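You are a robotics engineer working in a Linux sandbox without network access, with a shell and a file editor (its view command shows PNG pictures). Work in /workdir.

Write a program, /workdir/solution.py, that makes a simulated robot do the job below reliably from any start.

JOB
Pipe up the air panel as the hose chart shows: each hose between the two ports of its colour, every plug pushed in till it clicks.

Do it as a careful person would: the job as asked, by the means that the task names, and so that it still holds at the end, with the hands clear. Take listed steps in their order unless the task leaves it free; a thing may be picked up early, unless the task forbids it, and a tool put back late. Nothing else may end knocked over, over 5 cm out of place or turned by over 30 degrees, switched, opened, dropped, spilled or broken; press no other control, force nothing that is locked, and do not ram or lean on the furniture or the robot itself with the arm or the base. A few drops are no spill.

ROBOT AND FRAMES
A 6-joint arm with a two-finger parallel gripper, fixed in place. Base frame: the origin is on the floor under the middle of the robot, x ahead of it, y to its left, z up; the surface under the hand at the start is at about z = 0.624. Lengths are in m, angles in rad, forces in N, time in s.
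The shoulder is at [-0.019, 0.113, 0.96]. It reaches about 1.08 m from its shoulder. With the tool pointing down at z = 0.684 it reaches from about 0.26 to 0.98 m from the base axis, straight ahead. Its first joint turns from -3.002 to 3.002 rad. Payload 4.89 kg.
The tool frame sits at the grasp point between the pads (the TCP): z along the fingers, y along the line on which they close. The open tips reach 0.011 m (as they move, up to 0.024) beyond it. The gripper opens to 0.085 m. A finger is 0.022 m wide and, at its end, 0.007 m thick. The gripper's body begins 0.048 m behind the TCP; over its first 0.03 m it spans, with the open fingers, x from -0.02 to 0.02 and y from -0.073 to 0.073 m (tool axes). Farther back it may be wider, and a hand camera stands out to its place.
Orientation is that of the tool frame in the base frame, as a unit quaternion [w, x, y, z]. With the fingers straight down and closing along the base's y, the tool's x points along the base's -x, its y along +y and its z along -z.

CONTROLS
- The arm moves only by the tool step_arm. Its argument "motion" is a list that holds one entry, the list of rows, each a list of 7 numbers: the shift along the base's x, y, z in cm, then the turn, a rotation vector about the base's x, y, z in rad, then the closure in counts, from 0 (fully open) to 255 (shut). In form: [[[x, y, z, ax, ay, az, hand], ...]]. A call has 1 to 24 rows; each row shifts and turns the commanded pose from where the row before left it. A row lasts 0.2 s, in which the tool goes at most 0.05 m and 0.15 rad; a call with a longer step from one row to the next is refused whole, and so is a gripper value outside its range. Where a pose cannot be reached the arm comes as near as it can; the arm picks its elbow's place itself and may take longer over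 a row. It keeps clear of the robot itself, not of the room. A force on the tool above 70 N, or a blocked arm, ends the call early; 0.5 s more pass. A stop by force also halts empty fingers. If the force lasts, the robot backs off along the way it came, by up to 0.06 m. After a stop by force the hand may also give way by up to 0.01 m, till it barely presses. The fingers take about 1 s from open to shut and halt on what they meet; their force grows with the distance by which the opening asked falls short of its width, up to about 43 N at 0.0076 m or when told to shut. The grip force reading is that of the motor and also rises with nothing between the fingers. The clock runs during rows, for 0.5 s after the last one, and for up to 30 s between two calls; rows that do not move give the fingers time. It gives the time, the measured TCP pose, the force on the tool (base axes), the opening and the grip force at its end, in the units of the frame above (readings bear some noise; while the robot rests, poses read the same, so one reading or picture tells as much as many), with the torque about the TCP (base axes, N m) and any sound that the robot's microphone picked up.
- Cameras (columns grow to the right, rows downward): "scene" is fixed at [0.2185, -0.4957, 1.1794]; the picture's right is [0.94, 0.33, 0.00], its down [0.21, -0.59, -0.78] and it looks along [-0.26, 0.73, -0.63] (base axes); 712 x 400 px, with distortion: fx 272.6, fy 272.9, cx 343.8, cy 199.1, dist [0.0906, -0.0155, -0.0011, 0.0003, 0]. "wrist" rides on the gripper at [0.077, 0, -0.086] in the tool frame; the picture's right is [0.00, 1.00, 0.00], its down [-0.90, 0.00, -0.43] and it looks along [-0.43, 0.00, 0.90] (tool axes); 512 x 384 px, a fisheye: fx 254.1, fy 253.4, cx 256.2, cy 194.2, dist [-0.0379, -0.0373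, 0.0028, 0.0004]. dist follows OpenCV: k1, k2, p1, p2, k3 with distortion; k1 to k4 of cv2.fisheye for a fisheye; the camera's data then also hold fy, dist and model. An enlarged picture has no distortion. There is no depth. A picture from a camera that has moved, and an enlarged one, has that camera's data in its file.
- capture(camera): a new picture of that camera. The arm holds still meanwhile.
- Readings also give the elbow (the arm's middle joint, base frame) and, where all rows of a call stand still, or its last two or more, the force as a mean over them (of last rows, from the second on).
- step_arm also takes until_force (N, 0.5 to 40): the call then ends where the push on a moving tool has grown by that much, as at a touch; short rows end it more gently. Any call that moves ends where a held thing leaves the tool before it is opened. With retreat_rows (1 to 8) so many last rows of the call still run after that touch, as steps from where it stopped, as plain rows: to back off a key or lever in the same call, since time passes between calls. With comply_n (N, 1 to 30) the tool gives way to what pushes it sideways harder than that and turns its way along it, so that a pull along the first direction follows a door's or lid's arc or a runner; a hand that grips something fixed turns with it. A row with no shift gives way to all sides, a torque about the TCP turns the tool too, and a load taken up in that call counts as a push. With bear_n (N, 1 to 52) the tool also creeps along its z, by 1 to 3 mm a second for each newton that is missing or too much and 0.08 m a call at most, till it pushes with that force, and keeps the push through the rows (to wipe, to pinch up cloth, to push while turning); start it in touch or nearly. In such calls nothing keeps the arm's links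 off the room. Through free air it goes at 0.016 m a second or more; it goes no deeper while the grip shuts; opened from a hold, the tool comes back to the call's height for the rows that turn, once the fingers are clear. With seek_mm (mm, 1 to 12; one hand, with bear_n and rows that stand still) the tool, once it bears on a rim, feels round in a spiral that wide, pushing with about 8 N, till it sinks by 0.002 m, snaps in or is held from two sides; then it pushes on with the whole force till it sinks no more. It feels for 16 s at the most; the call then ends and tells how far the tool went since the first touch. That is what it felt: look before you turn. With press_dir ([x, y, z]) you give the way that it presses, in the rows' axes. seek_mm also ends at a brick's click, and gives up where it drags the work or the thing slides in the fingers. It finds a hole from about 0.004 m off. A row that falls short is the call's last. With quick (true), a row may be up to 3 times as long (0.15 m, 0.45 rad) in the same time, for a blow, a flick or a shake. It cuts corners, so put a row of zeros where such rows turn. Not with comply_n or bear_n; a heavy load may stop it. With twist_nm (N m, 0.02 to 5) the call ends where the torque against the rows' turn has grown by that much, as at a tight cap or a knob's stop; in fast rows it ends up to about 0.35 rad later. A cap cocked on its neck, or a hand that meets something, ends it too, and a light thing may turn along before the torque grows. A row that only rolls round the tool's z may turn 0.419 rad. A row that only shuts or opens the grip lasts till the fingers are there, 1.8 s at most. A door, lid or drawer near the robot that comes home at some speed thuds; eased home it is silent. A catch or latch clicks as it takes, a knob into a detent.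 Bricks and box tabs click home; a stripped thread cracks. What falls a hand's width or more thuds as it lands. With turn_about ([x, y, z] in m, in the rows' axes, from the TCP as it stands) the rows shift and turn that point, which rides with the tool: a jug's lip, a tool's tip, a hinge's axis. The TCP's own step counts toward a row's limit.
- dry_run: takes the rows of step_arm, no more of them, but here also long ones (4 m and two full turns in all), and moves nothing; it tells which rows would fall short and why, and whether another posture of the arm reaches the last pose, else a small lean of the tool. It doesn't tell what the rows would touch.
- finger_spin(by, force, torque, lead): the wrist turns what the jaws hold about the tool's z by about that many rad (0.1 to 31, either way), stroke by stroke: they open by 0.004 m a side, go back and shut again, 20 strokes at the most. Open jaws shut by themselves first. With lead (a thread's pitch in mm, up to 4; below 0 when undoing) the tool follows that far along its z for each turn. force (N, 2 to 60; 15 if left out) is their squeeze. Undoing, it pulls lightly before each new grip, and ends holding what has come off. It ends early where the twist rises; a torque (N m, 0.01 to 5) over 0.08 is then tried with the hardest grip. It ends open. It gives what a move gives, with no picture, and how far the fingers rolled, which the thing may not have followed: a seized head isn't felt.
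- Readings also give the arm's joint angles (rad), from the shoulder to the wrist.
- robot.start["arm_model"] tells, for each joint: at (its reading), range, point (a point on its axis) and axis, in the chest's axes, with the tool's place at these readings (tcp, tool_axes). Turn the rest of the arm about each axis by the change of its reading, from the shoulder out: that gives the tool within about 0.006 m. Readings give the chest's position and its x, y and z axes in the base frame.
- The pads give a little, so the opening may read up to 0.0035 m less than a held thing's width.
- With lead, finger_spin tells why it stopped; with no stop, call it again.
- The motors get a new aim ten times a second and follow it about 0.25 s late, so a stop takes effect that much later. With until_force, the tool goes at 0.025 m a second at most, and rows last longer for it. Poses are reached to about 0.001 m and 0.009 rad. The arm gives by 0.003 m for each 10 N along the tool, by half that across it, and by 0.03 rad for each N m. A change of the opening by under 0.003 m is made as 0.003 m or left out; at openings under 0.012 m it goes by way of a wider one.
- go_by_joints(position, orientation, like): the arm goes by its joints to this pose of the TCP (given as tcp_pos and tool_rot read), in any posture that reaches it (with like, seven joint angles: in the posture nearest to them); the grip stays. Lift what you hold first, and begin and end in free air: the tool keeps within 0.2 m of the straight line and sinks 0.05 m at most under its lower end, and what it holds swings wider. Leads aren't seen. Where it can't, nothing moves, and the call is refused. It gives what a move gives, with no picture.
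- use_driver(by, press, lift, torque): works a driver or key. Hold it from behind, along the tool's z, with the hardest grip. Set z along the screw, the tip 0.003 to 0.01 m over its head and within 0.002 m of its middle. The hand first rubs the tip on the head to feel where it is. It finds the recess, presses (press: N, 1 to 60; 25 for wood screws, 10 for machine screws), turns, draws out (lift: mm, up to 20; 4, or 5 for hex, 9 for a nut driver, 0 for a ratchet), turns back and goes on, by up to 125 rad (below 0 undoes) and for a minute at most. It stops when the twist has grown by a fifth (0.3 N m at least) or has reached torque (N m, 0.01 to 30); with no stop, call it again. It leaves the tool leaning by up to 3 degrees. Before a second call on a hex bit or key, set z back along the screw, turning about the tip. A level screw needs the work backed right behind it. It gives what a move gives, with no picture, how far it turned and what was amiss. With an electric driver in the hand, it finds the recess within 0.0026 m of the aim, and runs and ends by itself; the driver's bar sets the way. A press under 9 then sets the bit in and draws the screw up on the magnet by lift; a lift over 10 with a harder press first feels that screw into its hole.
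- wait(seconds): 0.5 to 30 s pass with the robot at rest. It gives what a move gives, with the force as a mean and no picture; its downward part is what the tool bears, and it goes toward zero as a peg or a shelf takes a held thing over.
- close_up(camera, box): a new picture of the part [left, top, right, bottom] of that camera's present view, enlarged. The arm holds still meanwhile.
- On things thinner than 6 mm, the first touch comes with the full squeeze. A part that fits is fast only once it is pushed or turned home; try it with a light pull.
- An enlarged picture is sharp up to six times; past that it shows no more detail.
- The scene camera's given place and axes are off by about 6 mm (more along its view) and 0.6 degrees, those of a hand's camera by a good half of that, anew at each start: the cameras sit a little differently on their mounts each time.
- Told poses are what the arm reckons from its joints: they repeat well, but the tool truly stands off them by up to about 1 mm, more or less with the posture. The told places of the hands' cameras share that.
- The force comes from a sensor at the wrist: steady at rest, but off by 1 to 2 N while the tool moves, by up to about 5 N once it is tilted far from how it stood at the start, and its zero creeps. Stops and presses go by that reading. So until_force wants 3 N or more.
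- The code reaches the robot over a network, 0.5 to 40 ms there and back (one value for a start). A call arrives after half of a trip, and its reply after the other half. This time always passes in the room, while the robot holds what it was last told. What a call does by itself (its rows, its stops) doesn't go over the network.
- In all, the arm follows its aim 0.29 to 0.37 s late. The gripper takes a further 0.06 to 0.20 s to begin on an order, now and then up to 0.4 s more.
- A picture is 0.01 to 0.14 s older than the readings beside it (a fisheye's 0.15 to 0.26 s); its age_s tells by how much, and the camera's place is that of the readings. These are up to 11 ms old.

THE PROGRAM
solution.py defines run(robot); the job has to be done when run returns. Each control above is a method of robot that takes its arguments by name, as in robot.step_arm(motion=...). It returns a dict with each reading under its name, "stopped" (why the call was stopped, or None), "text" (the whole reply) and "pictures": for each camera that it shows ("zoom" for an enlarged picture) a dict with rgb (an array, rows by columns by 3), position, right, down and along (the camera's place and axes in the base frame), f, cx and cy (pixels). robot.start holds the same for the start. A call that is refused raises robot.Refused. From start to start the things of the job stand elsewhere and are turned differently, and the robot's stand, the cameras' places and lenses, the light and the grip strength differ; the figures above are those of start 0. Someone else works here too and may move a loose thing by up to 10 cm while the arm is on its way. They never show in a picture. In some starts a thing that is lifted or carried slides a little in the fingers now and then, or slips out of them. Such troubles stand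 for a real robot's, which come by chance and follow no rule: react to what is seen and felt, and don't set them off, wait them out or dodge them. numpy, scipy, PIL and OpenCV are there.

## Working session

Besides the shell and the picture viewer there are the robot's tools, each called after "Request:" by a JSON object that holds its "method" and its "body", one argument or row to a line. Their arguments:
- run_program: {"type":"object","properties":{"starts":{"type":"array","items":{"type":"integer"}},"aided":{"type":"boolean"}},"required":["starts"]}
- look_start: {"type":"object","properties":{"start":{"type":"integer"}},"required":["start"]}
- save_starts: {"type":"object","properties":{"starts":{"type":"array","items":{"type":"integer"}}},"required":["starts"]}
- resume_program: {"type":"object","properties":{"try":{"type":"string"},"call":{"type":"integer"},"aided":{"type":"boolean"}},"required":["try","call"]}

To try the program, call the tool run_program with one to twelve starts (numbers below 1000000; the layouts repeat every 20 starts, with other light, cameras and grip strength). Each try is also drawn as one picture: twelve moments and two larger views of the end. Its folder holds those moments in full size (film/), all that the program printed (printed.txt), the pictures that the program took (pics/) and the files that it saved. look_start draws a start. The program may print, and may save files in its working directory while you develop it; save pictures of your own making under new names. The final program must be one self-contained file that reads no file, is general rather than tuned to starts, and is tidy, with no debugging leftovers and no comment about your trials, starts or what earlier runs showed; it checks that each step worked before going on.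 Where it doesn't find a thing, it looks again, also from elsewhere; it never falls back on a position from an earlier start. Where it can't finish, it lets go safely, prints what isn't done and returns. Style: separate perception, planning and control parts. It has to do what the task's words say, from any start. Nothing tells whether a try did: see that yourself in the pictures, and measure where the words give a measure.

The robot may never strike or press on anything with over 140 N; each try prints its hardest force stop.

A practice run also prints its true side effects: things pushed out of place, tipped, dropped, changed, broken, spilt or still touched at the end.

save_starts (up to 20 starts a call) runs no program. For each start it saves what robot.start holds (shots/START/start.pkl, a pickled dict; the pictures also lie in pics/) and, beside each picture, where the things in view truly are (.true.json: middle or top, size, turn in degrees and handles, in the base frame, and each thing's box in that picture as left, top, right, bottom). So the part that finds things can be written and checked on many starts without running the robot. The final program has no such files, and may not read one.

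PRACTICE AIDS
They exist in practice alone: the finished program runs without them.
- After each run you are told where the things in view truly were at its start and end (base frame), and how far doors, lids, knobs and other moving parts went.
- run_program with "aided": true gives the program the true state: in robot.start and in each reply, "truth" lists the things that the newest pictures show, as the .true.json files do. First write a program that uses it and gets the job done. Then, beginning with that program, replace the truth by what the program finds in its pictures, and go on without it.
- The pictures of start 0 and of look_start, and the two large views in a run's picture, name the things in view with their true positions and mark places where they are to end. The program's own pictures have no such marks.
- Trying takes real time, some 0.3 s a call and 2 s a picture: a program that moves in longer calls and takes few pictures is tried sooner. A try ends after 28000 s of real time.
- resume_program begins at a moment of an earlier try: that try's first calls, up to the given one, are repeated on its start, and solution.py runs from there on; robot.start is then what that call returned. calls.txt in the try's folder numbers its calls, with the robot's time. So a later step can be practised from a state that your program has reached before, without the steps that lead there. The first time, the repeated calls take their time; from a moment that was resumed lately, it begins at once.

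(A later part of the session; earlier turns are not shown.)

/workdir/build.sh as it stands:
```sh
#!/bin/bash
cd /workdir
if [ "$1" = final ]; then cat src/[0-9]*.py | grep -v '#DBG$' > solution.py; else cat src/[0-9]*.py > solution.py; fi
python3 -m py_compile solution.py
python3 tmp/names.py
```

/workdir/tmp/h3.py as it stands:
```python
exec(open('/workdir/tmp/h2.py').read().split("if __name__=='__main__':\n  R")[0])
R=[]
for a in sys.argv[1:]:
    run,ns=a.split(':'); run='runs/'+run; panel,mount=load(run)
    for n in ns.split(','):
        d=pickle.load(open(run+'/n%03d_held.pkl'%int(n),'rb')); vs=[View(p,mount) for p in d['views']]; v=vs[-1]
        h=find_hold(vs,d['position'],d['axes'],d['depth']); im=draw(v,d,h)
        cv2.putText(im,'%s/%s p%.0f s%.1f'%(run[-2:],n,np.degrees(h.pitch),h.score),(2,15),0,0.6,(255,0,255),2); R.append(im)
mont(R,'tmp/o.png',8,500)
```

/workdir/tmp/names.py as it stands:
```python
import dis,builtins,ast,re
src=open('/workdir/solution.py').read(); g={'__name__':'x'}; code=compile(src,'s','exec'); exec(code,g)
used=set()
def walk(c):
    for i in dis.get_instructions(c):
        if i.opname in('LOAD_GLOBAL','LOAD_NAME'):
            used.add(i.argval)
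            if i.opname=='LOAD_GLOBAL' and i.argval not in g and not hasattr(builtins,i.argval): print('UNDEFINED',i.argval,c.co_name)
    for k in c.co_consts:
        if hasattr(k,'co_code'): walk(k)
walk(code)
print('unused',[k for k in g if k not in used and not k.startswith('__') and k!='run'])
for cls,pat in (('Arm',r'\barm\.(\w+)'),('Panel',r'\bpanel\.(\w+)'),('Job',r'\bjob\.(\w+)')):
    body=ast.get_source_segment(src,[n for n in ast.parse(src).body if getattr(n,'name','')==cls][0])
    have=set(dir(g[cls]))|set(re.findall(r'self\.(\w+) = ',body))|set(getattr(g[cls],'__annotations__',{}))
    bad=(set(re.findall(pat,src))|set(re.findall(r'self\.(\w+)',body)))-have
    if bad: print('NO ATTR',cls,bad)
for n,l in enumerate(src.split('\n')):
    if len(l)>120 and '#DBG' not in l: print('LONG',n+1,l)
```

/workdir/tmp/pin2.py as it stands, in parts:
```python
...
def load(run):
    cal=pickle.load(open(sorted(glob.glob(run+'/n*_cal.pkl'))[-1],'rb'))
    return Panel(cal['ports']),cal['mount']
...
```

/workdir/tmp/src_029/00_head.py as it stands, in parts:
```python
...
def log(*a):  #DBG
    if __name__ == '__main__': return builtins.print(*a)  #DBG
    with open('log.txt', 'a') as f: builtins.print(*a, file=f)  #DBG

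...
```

```bash
cd /workdir && cat tmp/sum.sh; bash tmp/sum.sh runs/030_* 2>&1 | cut -c1-330; python3 - <<'EOF'
import glob,re
for r in sorted(glob.glob('/workdir/runs/030_*')):
    for blk in open(r+'/log.txt').read().split('STEP')[1:]:
        blk=blk.split('\nsurvey')[0]
        if 'DRAW OUT' in blk:
            print(r[-12:],blk.split('\n')[0][:30],re.search(r'look (\d+)',blk)[1],re.search(r' r (\d)',blk)[1],re.search(r'swerve \S+',blk)[0],' '.join(re.findall(r'CLEARING|DRAW OUT|stop |MISSED|REGRIP|\w+ FAILED|snap|thud',blk)))
EOF
```

```text
for d in "$@"; do echo "$d: $(tail -1 $d/printed.txt) | $(grep -oE "PUT OFF|CLEARING|[A-Z]* FAILED|MISSED|REGRIP|thud|left the|blocked" $d/log.txt | tr '\n' ',') snaps $(grep -c 'heard.*snap' $d/log.txt) colour $(grep '  colour' $d/log.txt | awk '{print $2}' | sort -n | head -1) sits $(grep -h '^survey' $d/log.txt | sed 's/.*sits//' | tr ' ' '\n' | grep . | sort -n | head -1) margin $(grep -h "  held" $d/log.txt | sed "s/.*margin//; s/score.*//" | sort -n | head -1) hold $(grep -h "  held" $d/log.txt | sed 's/.*score//' | sort -n | head -1)"; done
runs/030_start102: rounds 15 | PUT OFF,CLEARING,thud, snaps 12 colour 1.0 sits 0.8 margin  0.35  hold  3.2
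runs/030_start1046: rounds 14 | PUT OFF,MISSED, snaps 12 colour 0.89 sits 0.7 margin  0.35  hold  3.0
runs/030_start42: rounds 21 | PUT OFF,PUT OFF,PUT OFF,PUT OFF,CLEARING,PICK FAILED,PICK FAILED,PUT OFF,CLEARING, snaps 12 colour 1.0 sits 0.7 margin  0.34  hold  3.1
runs/030_start52: rounds 20 | PUT OFF,PUT OFF,PUT OFF,PUT OFF,CLEARING,PUT OFF,CLEARING, snaps 12 colour 0.99 sits 0.7 margin  0.28  hold  2.8
runs/030_start62: rounds 21 | PUT OFF,PICK FAILED,CLEARING,thud,CLEARING,thud,PUT OFF,PUT OFF,PUT OFF,CLEARING, snaps 12 colour 0.99 sits 0.6 margin  0.35  hold  3.2
runs/030_start64: rounds 15 | PUT OFF,CLEARING,thud, snaps 12 colour 0.96 sits 0.8 margin  0.35  hold  3.1
runs/030_start69: rounds 14 |  snaps 12 colour 1.0 sits 0.8 margin  0.28  hold  2.8
runs/030_start71: rounds 21 | PUT OFF,CARRY FAILED,left the,CARRY FAILED,CLEARING,CARRY FAILED,CLEARING,thud,PLUG FAILED,PUT OFF,CLEARING,thud, snaps 12 colour 0.85 sits 0.6 margin  0.19  hold  2.9
runs/030_start72: rounds 22 | PUT OFF,PUT OFF,PUT OFF,REGRIP,PUT OFF,CLEARING,CARRY FAILED,CLEARING,CARRY FAILED,CLEARING, snaps 12 colour 0.52 sits 0.7 margin  0.37  hold  3.2
runs/030_start87: rounds 15 | PUT OFF,PUT OFF,CLEARING, snaps 12 colour 0.99 sits 0.7 margin  0.20  hold  3.1
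030_start102  green to 9 0.315 from [0.001  39 7 swerve 22 DRAW OUT snap
30_start1046  yellow to 5 None from [-0.042 28 7 swerve 0 DRAW OUT MISSED snap
/030_start42  blue to 2 None from [-0.109   16 7 swerve 0 DRAW OUT snap
/030_start62  orange to 1 None from [-0.252 32 3 swerve 0 CLEARING DRAW OUT thud
/030_start64  orange to 1 None from [-0.252 40 3 swerve 0 CLEARING DRAW OUT thud
/030_start69  yellow to 5 None from [-0.03  28 7 swerve 0 DRAW OUT snap
/030_start71  yellow to 5 0.205 from [-0.24 31 7 swerve -18 DRAW OUT stop  CARRY FAILED
/030_start71  orange to 4 None from [-0.102 53 3 swerve 0 CLEARING DRAW OUT thud
/030_start87  yellow to 5 None from [-0.031 24 7 swerve 0 DRAW OUT snap
```

```bash
cd /workdir && awk '/   look 28$/,/^survey 31 /' runs/030_start1046/log.txt | cut -c1-140 | head -30; grep -n -B14 -A10 REGRIP runs/030_start72/log.txt | cut -c1-140; python3 tmp/h3.py 030_start1046:29,30 030_start42:17 030_start69:29 030_start87:25 030_start102:40
```

```text
   look 28
   plug h 10.2 pitch -16.2 score 0.98 r 7 open 26.0 side 0.0 swerve 0 cost 0.0
   touch at [ 0.   0.  -2.7] height 26.1 w 0.0253 [-0.1 -0.2  0.3]
   shut 0.0132 height 27.4 [-0.26  0.02  0.33]
   expect [-2.  -0.2 17.1]
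   DRAW OUT
   held 29 0.0132 [-1.4 -0.  17.1] pitch -3 margin 0.40 score 3.1
   colour 1.0
      push [-0.6 -6.4  0.2] [0. 0. 0.]
      push [-0.1 -2.5  0.6] [  1.5 -17.1   6.8]
   MISSED BORE 0.0 0.0 True
   held 30 0.0132 [-1.2 -0.  17.1] pitch -2 margin 0.41 score 3.1
   colour 1.0
      push [-0.8 -6.2 -0.2] [0. 0. 0.]
      push [0.1 2.2 0.1] [ 1.8 -2.8  1.4]
      push [0.1 4.5 0.2] [ 1.8 -7.4  2.8]
      push [0.1 5.8 0.2] [  2.3 -12.9   4.4]
      push [0.2 8.2 0.3] [  2.6 -15.7   1.9]
      heard snap 808.5
      push [-0.  10.4  0.4] [  1.5 -25.6   4.8]
survey 31 bla(0.379 0.145 -17 1.12) bla(0.322 0.103 -23 1.12) ora(0.350 0.055 36 1.18) ora(0.272 0.104 42 1.14) sits 1.1 1.1 1.1 1.1 0.9 0.9
149-STEP blue to 2 -0.005 from [-0.31   0.08   0.007] 869.8
150-   look 33
151-   plug h 10.7 pitch -18.2 score 0.87 r 7 open 24.0 side -1.0 swerve -22 cost 24.4
152-   touch at [ 0.4  0.1 -2.9] height 25.8 w 0.0244 [-0.7 -0.1 -0.3]
153-   shut 0.0136 height 26.7 [-0.56 -0.14 -0.6 ]
154-   expect [-0.2  0.4 16. ]
155-   held 34 0.0136 [ 6.  0. 16.] pitch -8 margin 0.60 score 3.2
156-   colour 0.52
157-      push [ 0.1 -6.2  0.5] [0. 0. 0.]
158-      push [-0.2  2.4  0.6] [-1.3 -1.6 -0.3]
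159-      push [-0.1  4.5  0.5] [-1.6 -6.6  1. ]
160-      push [-0.1  7.7  0.6] [  1.1 -10.7   2.1]
161-      push [-0.2  9.   0.9] [  1.5 -22.    5. ]
162-      push [-0.2  9.2  1. ] [  3.6 -32.    7.3]
163:   REGRIP
164-      push [ 0.1 10.1  1.5] [-0.5  0.4  0.6]
165-      push [-0.2 10.4  1.6] [  2.9 -15.8   3.8]
166-      heard snap 953.9
167-      push [ 0.1 14.1  1.8] [  1.7 -19.3   4.8]
168-survey 35 yel(-0.259 0.098 0 1.27) yel(-0.336 0.104 5 1.25) bla(0.426 0.100 5 1.49) bla(0.327 0.118 23 1.34) sits 1.3 1.2 1.1 1.1 1.2 1.
169-   plan 5.1  yellowL>5(0.17,4.9) blackR>3(-0.32,0.2) {}
170-STEP yellow to 5 0.165 from [-0.336  0.104  0.007] 971.7
171-   look 36
172-   plug h 7.0 pitch -0.8 score 1.34 r 7 open 26.0 side 0.0 swerve 0 cost 0.0
173-   touch at [-0.   0.5 -0.9] height 24.2 w 0.026 [-2.  -1.4  3. ]
```

View /workdir/tmp/o.png

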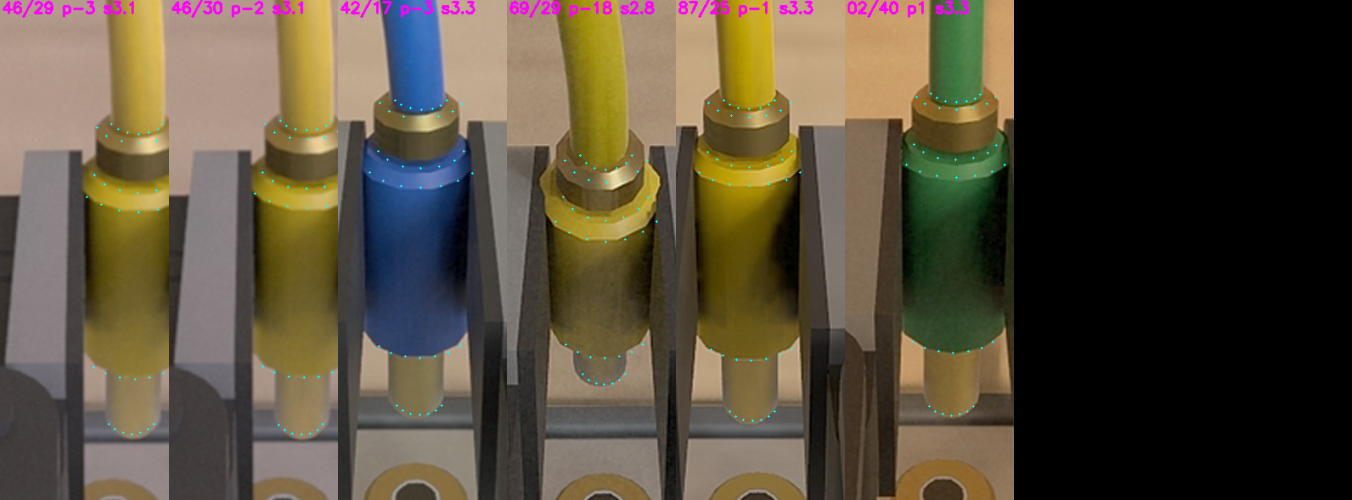

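```bash
cd /workdir && ./build.sh final && grep -c "DBG" solution.py; grep -n "pickle\|open(\|truth\|log(" solution.py; python3 -c "import ast;ast.parse(open('solution.py').read())"; python3 -m pyflakes solution.py 2>&1 | head; awk 'length>120' solution.py | wc -l; wc -l solution.py; md5sum solution.py; sed -n '/    def make(self/,/    def pipe_up/p' solution.py
```

```text
unused []
0
534:    shades = np.log([cv2.GaussianBlur(view.rgb.astype(np.float32), (0, 0), 1.0) + 12 for view in views])
python3.13: No module named pyflakes
0
1297 solution.py
8e2c1ccd4f2672187f97a78c15645e63  solution.py
    def make(self, move, hoses):
        """Makes a move, or a clearing move if the fingers cannot get at the sleeve; tells whether it worked."""
        arm, panel, colour = self.arm, self.panel, move.plug.colour
        plug, points, colours = self.close_look(move.plug)
        grasp = choose_grasp(plug, points, colours, panel, self.seated, self.misses)
        anchor = next((port for port in self.chart[colour] if port in self.seated), None)
        waits = count_near(move.plug.centre, self.put_off)
        if grasp is None or (anchor is None and is_better_later(plug, grasp, waits)):
            return False
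        aside = clearing_move(move.plug, hoses, panel, self.chart[colour], anchor, self.parked.get(colour, []))
        if grasp.radius < SLEEVE_RADIUS or move.plug.score == 0:
            move = aside
        goal = grasp.point if move.port is None else panel.ports[move.port]
        if not self.pick(grasp, grasp_lean(grasp, goal)):
            self.misses.append(grasp.point)
            return False
        depth = (plug.centre - arm.position) @ arm.axes[:, 2]
        if is_overlaid(plug, points, colours):
            arm.shift(-DRAW_OUT * heading(yaw_of(grasp.axis)) + 0.002 * UP, pace=0.005, until_force=SNAG_FORCE)
        if move.port is None:
            self.parked.setdefault(colour, []).append(move.side)
        if not self.carry(move, grasp, LAY_FRONT + min(np.linalg.norm(plug.centre - grasp.point), 0.05)):
            self.misses.append(grasp.point)
            self.lay_down()
            return False
        if move.port is None:
            self.lay_down()
            return True
        if self.plug_in(move.port, colour, depth):
            self.seated[move.port] = colour
            return True
        self.go(move.side if anchor is None else aside.side, LAY_FRONT, TRAVEL_HEIGHT, until_force=SNAG_FORCE)
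        self.lay_down()
        return False

    def pipe_up(self):
```

Request:
{"method": "run_program", "body": {
  "starts": [110,111,112,113,114,115,116,117,118,119]
}}

```text
start 110: the program ran to its end; ended at 1317 s after 703 calls; force stops 0; side effects: none; picture: runs/031_start110/film.png
truly, at the start (base frame, m): yellow hose middle [0.309, 0.563, 0.635]; yellow plug middle [0.332, 0.698, 0.636], turned -22.0 degrees; yellow plug middle [0.394, 0.672, 0.636], turned -27.0 degrees; blue hose middle [0.289, 0.537, 0.637]; blue plug middle [0.418, 0.573, 0.636], turned -86.0 degrees; blue plug middle [0.423, 0.539, 0.636], turned -76.0 degrees; green hose middle [0.395, 0.468, 0.633]; green plug middle [0.506, 0.549, 0.636], turned -67.0 degrees; green plug middle [0.531, 0.49, 0.636], turned -67.0 degrees; black hose middle [0.526, 0.361, 0.635]; black plug middle [0.594, 0.479, 0.636], turned -41.0 degrees; black plug middle [0.634, 0.442, 0.636], turned -42.0 degrees; red hose middle [0.542, 0.285, 0.634]; red plug middle [0.666, 0.337, 0.636], turned -80.0 degrees; red plug middle [0.679, 0.286, 0.636], turned -78.0 degrees; orange hose middle [0.714, 0.112, 0.633]
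truly, at the end (base frame, m): yellow hose middle [0.547, 0.399, 0.653]; yellow plug middle [0.612, 0.526, 0.674], turned -50.0 degrees; yellow plug middle [0.682, 0.441, 0.674], turned -51.0 degrees; blue hose middle [0.486, 0.494, 0.656]; blue plug middle [0.656, 0.472, 0.674], turned 128.0 degrees; blue plug middle [0.498, 0.665, 0.674], turned 131.0 degrees; green hose middle [0.673, 0.246, 0.655]; green plug middle [0.733, 0.379, 0.674], turned -50.0 degrees; green plug middle [0.815, 0.279, 0.674], turned -51.0 degrees; black hose middle [0.396, 0.586, 0.655]; black plug middle [0.447, 0.727, 0.674], turned -51.0 degrees; black plug middle [0.542, 0.611, 0.674], turned -51.0 degrees; red hose middle [0.642, 0.284, 0.653]; red plug middle [0.707, 0.41, 0.674], turned -50.0 degrees; red plug middle [0.777, 0.325, 0.674], turned -51.0 degrees; orange hose middle [0.432, 0.545, 0.654]
Done: every plug clicked into its port and is seen there.

start 111: the program ran to its end; ended at 1234 s after 684 calls; force stops 0; side effects: none; picture: runs/031_start111/film.png
truly, at the start (base frame, m): yellow hose middle [0.35, 0.469, 0.626]; yellow plug middle [0.319, 0.61, 0.627], turned 2.0 degrees; blue hose middle [0.378, 0.382, 0.625]; blue plug middle [0.471, 0.481, 0.629], turned -53.0 degrees; blue plug middle [0.501, 0.438, 0.627], turned -52.0 degrees; green hose middle [0.404, 0.48, 0.628]; green plug middle [0.527, 0.542, 0.627], turned -74.0 degrees; green plug middle [0.538, 0.486, 0.627], turned -76.0 degrees; black hose middle [0.52, 0.323, 0.624]; black plug middle [0.585, 0.444, 0.627], turned -41.0 degrees; black plug middle [0.633, 0.402, 0.627], turned -41.0 degrees; red hose middle [0.588, 0.187, 0.624]; red plug middle [0.635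, 0.318, 0.627], turned -29.0 degrees; red plug middle [0.669, 0.289, 0.627], turned -24.0 degrees; orange hose middle [0.658, 0.075, 0.625]; orange plug middle [0.693, 0.202, 0.627], turned 169.0 degrees
truly, at the end (base frame, m): yellow hose middle [0.581, 0.367, 0.646]; yellow plug middle [0.713, 0.419, 0.665], turned 134.0 degrees; yellow plug middle [0.635, 0.498, 0.665], turned 135.0 degrees; blue hose middle [0.513, 0.453, 0.648]; blue plug middle [0.509, 0.625, 0.665], turned -44.0 degrees; blue plug middle [0.684, 0.448, 0.665], turned -47.0 degrees; green hose middle [0.722, 0.226, 0.645]; green plug middle [0.769, 0.362, 0.665], turned -46.0 degrees; green plug middle [0.86, 0.27, 0.665], turned -46.0 degrees; black hose middle [0.414, 0.539, 0.643]; black plug middle [0.453, 0.682, 0.665], turned -44.0 degrees; black plug middle [0.558, 0.576, 0.665], turned -47.0 degrees; red hose middle [0.705, 0.248, 0.644]; red plug middle [0.741, 0.39, 0.665], turned -44.0 degrees; red plug middle [0.818, 0.313, 0.665], turned -45.0 degrees; orange hose middle [0.453, 0.501, 0.649]
Done: every plug clicked into its port and is seen there.

start 112: the program ran to its end; ended at 1508 s after 840 calls; force stops 0; side effects: none; picture: runs/031_start112/film.png
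truly, at the start (base frame, m): yellow hose middle [0.233, 0.712, 0.618]; yellow plug middle [0.302, 0.831, 0.621], turned -44.0 degrees; yellow plug middle [0.349, 0.787, 0.621], turned -44.0 degrees; blue hose middle [0.366, 0.572, 0.618]; blue plug middle [0.389, 0.707, 0.621], turned -24.0 degrees; blue plug middle [0.448, 0.681, 0.621], turned -24.0 degrees; green hose middle [0.462, 0.539, 0.618]; green plug middle [0.508, 0.665, 0.621], turned -35.0 degrees; green plug middle [0.559, 0.638, 0.621], turned -32.0 degrees; black hose middle [0.492, 0.438, 0.619]; black plug middle [0.583, 0.533, 0.621], turned 142.0 degrees; black plug middle [0.61, 0.484, 0.623], turned 102.0 degrees; red hose middle [0.636, 0.343, 0.62]; red plug middle [0.669, 0.473, 0.621], turned -26.0 degrees; red plug middle [0.701, 0.458, 0.621], turned -15.0 degrees; orange hose middle [0.673, 0.278, 0.62]
truly, at the end (base frame, m): yellow hose middle [0.511, 0.547, 0.638]; yellow plug middle [0.568, 0.677, 0.659], turned -47.0 degrees; yellow plug middle [0.643, 0.597, 0.659], turned -47.0 degrees; blue hose middle [0.445, 0.638, 0.643]; blue plug middle [0.616, 0.626, 0.659], turned 132.0 degrees; blue plug middle [0.446, 0.809, 0.659], turned 134.0 degrees; green hose middle [0.646, 0.402, 0.641]; green plug middle [0.698, 0.538, 0.659], turned -47.0 degrees; green plug middle [0.786, 0.443, 0.659], turned -48.0 degrees; black hose middle [0.349, 0.725, 0.643]; black plug middle [0.493, 0.758, 0.659], turned 133.0 degrees; black plug middle [0.391, 0.868, 0.66], turned 133.0 degrees; red hose middle [0.613, 0.439, 0.638]; red plug middle [0.671, 0.567, 0.659], turned -47.0 degrees; red plug middle [0.745, 0.487, 0.659], turned -47.0 degrees; orange hose middle [0.387, 0.686,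 0.642]
Done: every plug clicked into its port and is seen there.

start 113: the program ran to its end; ended at 1151 s after 630 calls; force stops 0; side effects: none; picture: runs/031_start113/film.png
truly, at the start (base frame, m): yellow hose middle [0.231, 0.704, 0.62]; yellow plug middle [0.333, 0.796, 0.623], turned -61.0 degrees; yellow plug middle [0.364, 0.74, 0.623], turned -61.0 degrees; blue hose middle [0.395, 0.592, 0.62]; blue plug middle [0.445, 0.72, 0.623], turned -35.0 degrees; blue plug middle [0.497, 0.683, 0.623], turned -35.0 degrees; green hose middle [0.465, 0.454, 0.62]; green plug middle [0.498, 0.587, 0.623], turned -27.0 degrees; green plug middle [0.555, 0.558, 0.623], turned -27.0 degrees; black hose middle [0.549, 0.41, 0.62]; black plug middle [0.611, 0.533, 0.623], turned -40.0 degrees; black plug middle [0.66, 0.491, 0.623], turned -40.0 degrees; red hose middle [0.605, 0.27, 0.62]; red plug middle [0.649, 0.387, 0.623], turned -19.0 degrees; red plug middle [0.71, 0.366, 0.623], turned -19.0 degrees; orange hose middle [0.623, 0.177, 0.62]
truly, at the end (base frame, m): yellow hose middle [0.555, 0.468, 0.64]; yellow plug middle [0.619, 0.594, 0.661], turned -50.0 degrees; yellow plug middle [0.69, 0.509, 0.661], turned -51.0 degrees; blue hose middle [0.495, 0.561, 0.642]; blue plug middle [0.505, 0.732, 0.662], turned -49.0 degrees; blue plug middle [0.664, 0.54, 0.662], turned -52.0 degrees; green hose middle [0.682, 0.315, 0.642]; green plug middle [0.741, 0.448, 0.662], turned -50.0 degrees; green plug middle [0.824, 0.348, 0.661], turned -51.0 degrees; black hose middle [0.402, 0.655, 0.642]; black plug middle [0.454, 0.794, 0.662], turned -50.0 degrees; black plug middle [0.549, 0.679, 0.662], turned -51.0 degrees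; red hose middle [0.637, 0.376, 0.64]; red plug middle [0.715, 0.478, 0.661], turned -50.0 degrees; red plug middle [0.785, 0.394, 0.661], turned -51.0 degrees; orange hose middle [0.439, 0.612, 0.643]
Done: every plug clicked into its port and is seen there.

start 114: the program ran to its end; ended at 1285 s after 713 calls; force stops 0; side effects: none; picture: runs/031_start114/film.png
truly, at the start (base frame, m): yellow hose middle [0.223, 0.496, 0.63]; yellow plug middle [0.322, 0.591, 0.633], turned -60.0 degrees; yellow plug middle [0.355, 0.536, 0.633], turned -60.0 degrees; blue hose middle [0.322, 0.391, 0.63]; blue plug middle [0.394, 0.507, 0.633], turned -45.0 degrees; blue plug middle [0.439, 0.462, 0.633], turned -45.0 degrees; green hose middle [0.405, 0.291, 0.631]; green plug middle [0.481, 0.405, 0.633], turned -45.0 degrees; green plug middle [0.518, 0.365, 0.633], turned -46.0 degrees; black hose middle [0.467, 0.246, 0.632]; black plug middle [0.583, 0.316, 0.633], turned -68.0 degrees; black plug middle [0.587, 0.294, 0.633], turned -55.0 degrees; red hose middle [0.592, 0.111, 0.633]; red plug middle [0.657, 0.229, 0.633], turned -43.0 degrees; red plug middle [0.705, 0.185, 0.633], turned -43.0 degrees; orange hose middle [0.539, 0.004, 0.63]
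truly, at the end (base frame, m): yellow hose middle [0.511, 0.299, 0.65]; yellow plug middle [0.584, 0.421, 0.671], turned -53.0 degrees; yellow plug middle [0.649, 0.333, 0.671], turned -54.0 degrees; blue hose middle [0.457, 0.395, 0.651]; blue plug middle [0.477, 0.566, 0.671], turned -52.0 degrees; blue plug middle [0.625, 0.365, 0.671], turned -55.0 degrees; green hose middle [0.631, 0.139, 0.651]; green plug middle [0.696, 0.268, 0.671], turned -53.0 degrees; green plug middle [0.773, 0.164, 0.671], turned -54.0 degrees; black hose middle [0.371, 0.494, 0.65]; black plug middle [0.429, 0.631, 0.671], turned -53.0 degrees; black plug middle [0.518, 0.51, 0.671], turned -54.0 degrees; red hose middle [0.6, 0.18, 0.652]; red plug middle [0.673, 0.301, 0.671], turned -53.0 degrees; red plug middle [0.738, 0.212, 0.671], turned -54.0 degrees; orange hose middle [0.404, 0.453, 0.651]
Done: every plug clicked into its port and is seen there.

start 115: the program ran to its end; ended at 1295 s after 684 calls; force stops 0; side effects: none; picture: runs/031_start115/film.png
truly, at the start (base frame, m): yellow hose middle [0.371, 0.592, 0.625]; yellow plug middle [0.445, 0.707, 0.628], turned -46.0 degrees; yellow plug middle [0.49, 0.661, 0.628], turned -46.0 degrees; blue hose middle [0.419, 0.391, 0.626]; blue plug middle [0.519, 0.488, 0.628], turned -61.0 degrees; blue plug middle [0.56, 0.405, 0.628], turned -72.0 degrees; green hose middle [0.529, 0.385, 0.625]; green plug middle [0.593, 0.506, 0.628], turned -41.0 degrees; green plug middle [0.641, 0.464, 0.628], turned -41.0 degrees; black hose middle [0.565, 0.286, 0.625]; black plug middle [0.673, 0.37, 0.628], turned -65.0 degrees; black plug middle [0.7, 0.312, 0.628], turned -65.0 degrees;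 red hose middle [0.703, 0.156, 0.631]; red plug middle [0.748, 0.283, 0.628], turned -34.0 degrees; red plug middle [0.801, 0.248, 0.628], turned -36.0 degrees; orange hose middle [0.646, 0.137, 0.625]
truly, at the end (base frame, m): yellow hose middle [0.625, 0.364, 0.645]; yellow plug middle [0.691, 0.49, 0.666], turned -50.0 degrees; yellow plug middle [0.761, 0.405, 0.666], turned -51.0 degrees; blue hose middle [0.566, 0.457, 0.644]; blue plug middle [0.577, 0.628, 0.666], turned -49.0 degrees; blue plug middle [0.735, 0.436, 0.666], turned -52.0 degrees; green hose middle [0.752, 0.212, 0.646]; green plug middle [0.812, 0.343, 0.666], turned -50.0 degrees; green plug middle [0.895, 0.243, 0.666], turned -51.0 degrees; black hose middle [0.475, 0.55, 0.645]; black plug middle [0.526, 0.69, 0.666], turned -50.0 degrees; black plug middle [0.621, 0.575, 0.666], turned -51.0 degrees; red hose middle [0.724, 0.248, 0.649]; red plug middle [0.787, 0.374, 0.666], turned -50.0 degrees; red plug middle [0.856, 0.289, 0.666], turned -51.0 degrees; orange hose middle [0.511, 0.508, 0.648]
Done: every plug clicked into its port and is seen there.

start 116: the program ran to its end; ended at 1279 s after 708 calls; force stops 0; side effects: none; picture: runs/031_start116/film.png
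truly, at the start (base frame, m): yellow hose middle [0.25, 0.417, 0.616]; yellow plug middle [0.358, 0.502, 0.619], turned -65.0 degrees; yellow plug middle [0.385, 0.444, 0.619], turned -65.0 degrees; blue hose middle [0.342, 0.37, 0.616]; blue plug middle [0.443, 0.465, 0.619], turned -63.0 degrees; blue plug middle [0.472, 0.408, 0.619], turned -63.0 degrees; green hose middle [0.424, 0.282, 0.616]; green plug middle [0.511, 0.389, 0.619], turned -53.0 degrees; green plug middle [0.55, 0.338, 0.619], turned -52.0 degrees; black hose middle [0.508, 0.21, 0.616]; black plug middle [0.606, 0.306, 0.619], turned -59.0 degrees; black plug middle [0.639, 0.251, 0.619], turned -59.0 degrees; red hose middle [0.565, 0.031, 0.616]; red plug middle [0.604, 0.154, 0.619], turned -34.0 degrees; red plug middle [0.663, 0.134, 0.619], turned -33.0 degrees; orange hose middle [0.609, -0.021, 0.619]
truly, at the end (base frame, m): yellow hose middle [0.54, 0.24, 0.636]; yellow plug middle [0.607, 0.365, 0.657], turned -51.0 degrees; yellow plug middle [0.676, 0.28, 0.657], turned -52.0 degrees; blue hose middle [0.484, 0.331, 0.638]; blue plug middle [0.494, 0.506, 0.657], turned -50.0 degrees; blue plug middle [0.65, 0.311, 0.657], turned -53.0 degrees; green hose middle [0.664, 0.086, 0.638]; green plug middle [0.726, 0.217, 0.657], turned -51.0 degrees; green plug middle [0.807, 0.116, 0.657], turned -52.0 degrees; black hose middle [0.392, 0.428, 0.638]; black plug middle [0.444, 0.568, 0.657], turned -51.0 degrees; black plug middle [0.538, 0.451, 0.657], turned -52.0 degrees; red hose middle [0.633, 0.125, 0.636]; red plug middle [0.701, 0.248, 0.657], turned -51.0 degrees; red plug middle [0.77, 0.163, 0.657], turned -52.0 degrees; orange hose middle [0.427, 0.387, 0.637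]
Done: every plug clicked into its port and is seen there.

start 117: the program ran to its end; ended at 1549 s after 847 calls; force stops 0; side effects: none; picture: runs/031_start117/film.png
truly, at the start (base frame, m): yellow hose middle [0.21, 0.476, 0.632]; yellow plug middle [0.254, 0.605, 0.635], turned -31.0 degrees; yellow plug middle [0.309, 0.573, 0.635], turned -35.0 degrees; blue hose middle [0.324, 0.47, 0.632]; blue plug middle [0.408, 0.579, 0.635], turned -52.0 degrees; blue plug middle [0.447, 0.527, 0.635], turned -52.0 degrees; green hose middle [0.412, 0.326, 0.633]; green plug middle [0.448, 0.459, 0.635], turned -28.0 degrees; green plug middle [0.492, 0.432, 0.636], turned -21.0 degrees; black hose middle [0.462, 0.33, 0.634]; black plug middle [0.562, 0.423, 0.635], turned -59.0 degrees; black plug middle [0.59, 0.376, 0.635], turned -58.0 degrees; red hose middle [0.544, 0.163, 0.632]; red plug middle [0.585, 0.293, 0.635], turned -31.0 degrees; red plug middle [0.64, 0.26, 0.635], turned -31.0 degrees; orange hose middle [0.59, 0.037, 0.632]
truly, at the end (base frame, m): yellow hose middle [0.472, 0.383, 0.651]; yellow plug middle [0.537, 0.51, 0.673], turned -50.0 degrees; yellow plug middle [0.606, 0.425, 0.673], turned -51.0 degrees; blue hose middle [0.411, 0.477, 0.657]; blue plug middle [0.422, 0.649, 0.673], turned -49.0 degrees; blue plug middle [0.581, 0.456, 0.673], turned -52.0 degrees; green hose middle [0.597, 0.232, 0.653]; green plug middle [0.657, 0.363, 0.673], turned -50.0 degrees; green plug middle [0.74, 0.263, 0.673], turned -51.0 degrees; black hose middle [0.32, 0.571, 0.654]; black plug middle [0.467, 0.595, 0.673], turned 129.0 degrees; black plug middle [0.372, 0.711, 0.673], turned 130.0 degrees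; red hose middle [0.565, 0.27, 0.652]; red plug middle [0.632, 0.394, 0.673], turned -50.0 degrees; red plug middle [0.702, 0.309, 0.673], turned -51.0 degrees; orange hose middle [0.357, 0.528, 0.656]
Done: every plug clicked into its port and is seen there.

start 118: the program ran to its end; ended at 1171 s after 647 calls; force stops 0; side effects: none; picture: runs/031_start118/film.png
truly, at the start (base frame, m): yellow hose middle [0.126, 0.631, 0.627]; yellow plug middle [0.231, 0.718, 0.63], turned -64.0 degrees; yellow plug middle [0.26, 0.661, 0.63], turned -64.0 degrees; blue hose middle [0.26, 0.48, 0.627]; blue plug middle [0.328, 0.599, 0.63], turned -44.0 degrees; blue plug middle [0.375, 0.555, 0.63], turned -43.0 degrees; green hose middle [0.398, 0.442, 0.627]; green plug middle [0.439, 0.573, 0.63], turned -31.0 degrees; green plug middle [0.494, 0.54, 0.63], turned -31.0 degrees; black hose middle [0.464, 0.389, 0.627]; black plug middle [0.527, 0.511, 0.63], turned -41.0 degrees; black plug middle [0.576, 0.47, 0.63], turned -41.0 degrees; red hose middle [0.559, 0.28, 0.627]; red plug middle [0.612, 0.405, 0.63], turned -36.0 degrees; red plug middle [0.665, 0.368, 0.63], turned -37.0 degrees; orange hose middle [0.594, 0.188, 0.627]
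truly, at the end (base frame, m): yellow hose middle [0.473, 0.447, 0.646]; yellow plug middle [0.508, 0.584, 0.668], turned -37.0 degrees; yellow plug middle [0.595, 0.518, 0.668], turned -38.0 degrees; blue hose middle [0.394, 0.523, 0.648]; blue plug middle [0.365, 0.693, 0.668], turned -36.0 degrees; blue plug middle [0.563, 0.542, 0.668], turned -39.0 degrees; green hose middle [0.633, 0.326, 0.65]; green plug middle [0.659, 0.469, 0.668], turned -37.0 degrees; green plug middle [0.762, 0.391, 0.668], turned -38.0 degrees; black hose middle [0.282, 0.594, 0.648]; black plug middle [0.301, 0.742, 0.668], turned -37.0 degrees; black plug middle [0.42, 0.651, 0.668], turned -38.0 degrees; red hose middle [0.592, 0.357, 0.646]; red plug middle [0.627, 0.494, 0.668], turned -37.0 degrees; red plug middle [0.715, 0.427, 0.668], turned -38.0 degrees; orange hose middle [0.328, 0.562, 0.65]
Done: every plug clicked into its port and is seen there.

start 119: the program ran to its end; ended at 1245 s after 651 calls; force stops 0; side effects: none; picture: runs/031_start119/film.png
truly, at the start (base frame, m): yellow hose middle [0.085, 0.588, 0.615]; yellow plug middle [0.197, 0.667, 0.618], turned -68.0 degrees; yellow plug middle [0.22, 0.611, 0.618], turned -66.0 degrees; blue hose middle [0.205, 0.546, 0.615]; blue plug middle [0.301, 0.643, 0.618], turned -56.0 degrees; blue plug middle [0.334, 0.59, 0.618], turned -58.0 degrees; green hose middle [0.329, 0.446, 0.615]; green plug middle [0.413, 0.554, 0.618], turned -51.0 degrees; green plug middle [0.453, 0.504, 0.618], turned -51.0 degrees; black hose middle [0.419, 0.383, 0.615]; black plug middle [0.505, 0.49, 0.618], turned -52.0 degrees; black plug middle [0.544, 0.439, 0.618], turned -52.0 degrees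; red hose middle [0.548, 0.32, 0.615]; red plug middle [0.606, 0.444, 0.618], turned -39.0 degrees; red plug middle [0.656, 0.404, 0.618], turned -39.0 degrees; orange hose middle [0.552, 0.191, 0.615]
truly, at the end (base frame, m): yellow hose middle [0.471, 0.442, 0.636]; yellow plug middle [0.513, 0.578, 0.656], turned -41.0 degrees; yellow plug middle [0.596, 0.507, 0.656], turned -41.0 degrees; blue hose middle [0.395, 0.525, 0.635]; blue plug middle [0.377, 0.696, 0.656], turned -39.0 degrees; blue plug middle [0.566, 0.533, 0.656], turned -42.0 degrees; green hose middle [0.62, 0.315, 0.637]; green plug middle [0.657, 0.455, 0.656], turned -40.0 degrees; green plug middle [0.755, 0.37, 0.656], turned -41.0 degrees; black hose middle [0.29, 0.601, 0.639]; black plug middle [0.316, 0.748, 0.656], turned -41.0 degrees; black plug middle [0.43, 0.65, 0.656], turned -41.0 degrees; red hose middle [0.583, 0.347, 0.635]; red plug middle [0.627, 0.481, 0.656], turned -40.0 degrees; red plug middle [0.71, 0.409, 0.656], turned -41.0 degrees; orange hose middle [0.332, 0.568, 0.634]
Done: every plug clicked into its port and is seen there.
```

```bash
cd /workdir && md5sum solution.py && ls runs/031_start110 runs/031_start110/film && ls runs/031_start110/pics | tail -14 && head -5 runs/031_start110/calls.txt | cut -c1-250 && cut -c1-400 runs/031_start112/calls.txt | grep -i "thud\|snap\|left\|stop" | head -10
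```

```text
8e2c1ccd4f2672187f97a78c15645e63  solution.py
runs/031_start110:
calls.txt
film
film.png
pics
printed.txt
solution.py

runs/031_start110/film:
00_0s.png
01_39s.png
02_92s.png
03_137s.png
04_213s.png
05_298s.png
06_423s.png
07_601s.png
08_833s.png
09_980s.png
10_1163s.png
11_1317s.png
734_zoom.json
734_zoom.png
749_zoom.json
749_zoom.png
751_zoom.json
751_zoom.png
753_zoom.json
753_zoom.png
755_zoom.json
755_zoom.png
757_zoom.json
757_zoom.png
759_zoom.json
759_zoom.png
1 3.2 s step_arm
2 3.2 s capture
3 5.1 s step_arm
4 5.1 s close_up
5 7.4 s step_arm
```

```bash
cd /workdir && cat > tmp/ends.py <<'EOF'
import sys,glob,cv2,numpy as np
rows=[]
for r in sys.argv[1:]:
    fs=sorted(glob.glob(r+'/pics/*_zoom.png'),key=lambda f:int(f.split('/')[-1].split('_')[0]))[-6:]
    import json
    fs.sort(key=lambda f:json.load(open(f[:-4]+'.json'))['position'][0])
    ims=[cv2.resize(cv2.imread(f),(260,260),interpolation=cv2.INTER_AREA) for f in (fs[1],fs[3],fs[4])]
    im=np.hstack(ims); cv2.putText(im,r[-3:],(4,250),0,0.8,(255,0,255),2); rows.append(np.pad(im,((0,4),(0,10),(0,0))))
cv2.imwrite('tmp/o.png',np.vstack([np.hstack(rows[i:i+2]) for i in range(0,len(rows),2)]))
EOF
python3 tmp/ends.py runs/031_*; awk '{$1="";$2="";$3="";print}' runs/031_*/calls.txt | sort | uniq -c
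```

```text
     10    capture
   1908    close_up
   5189    step_arm
```

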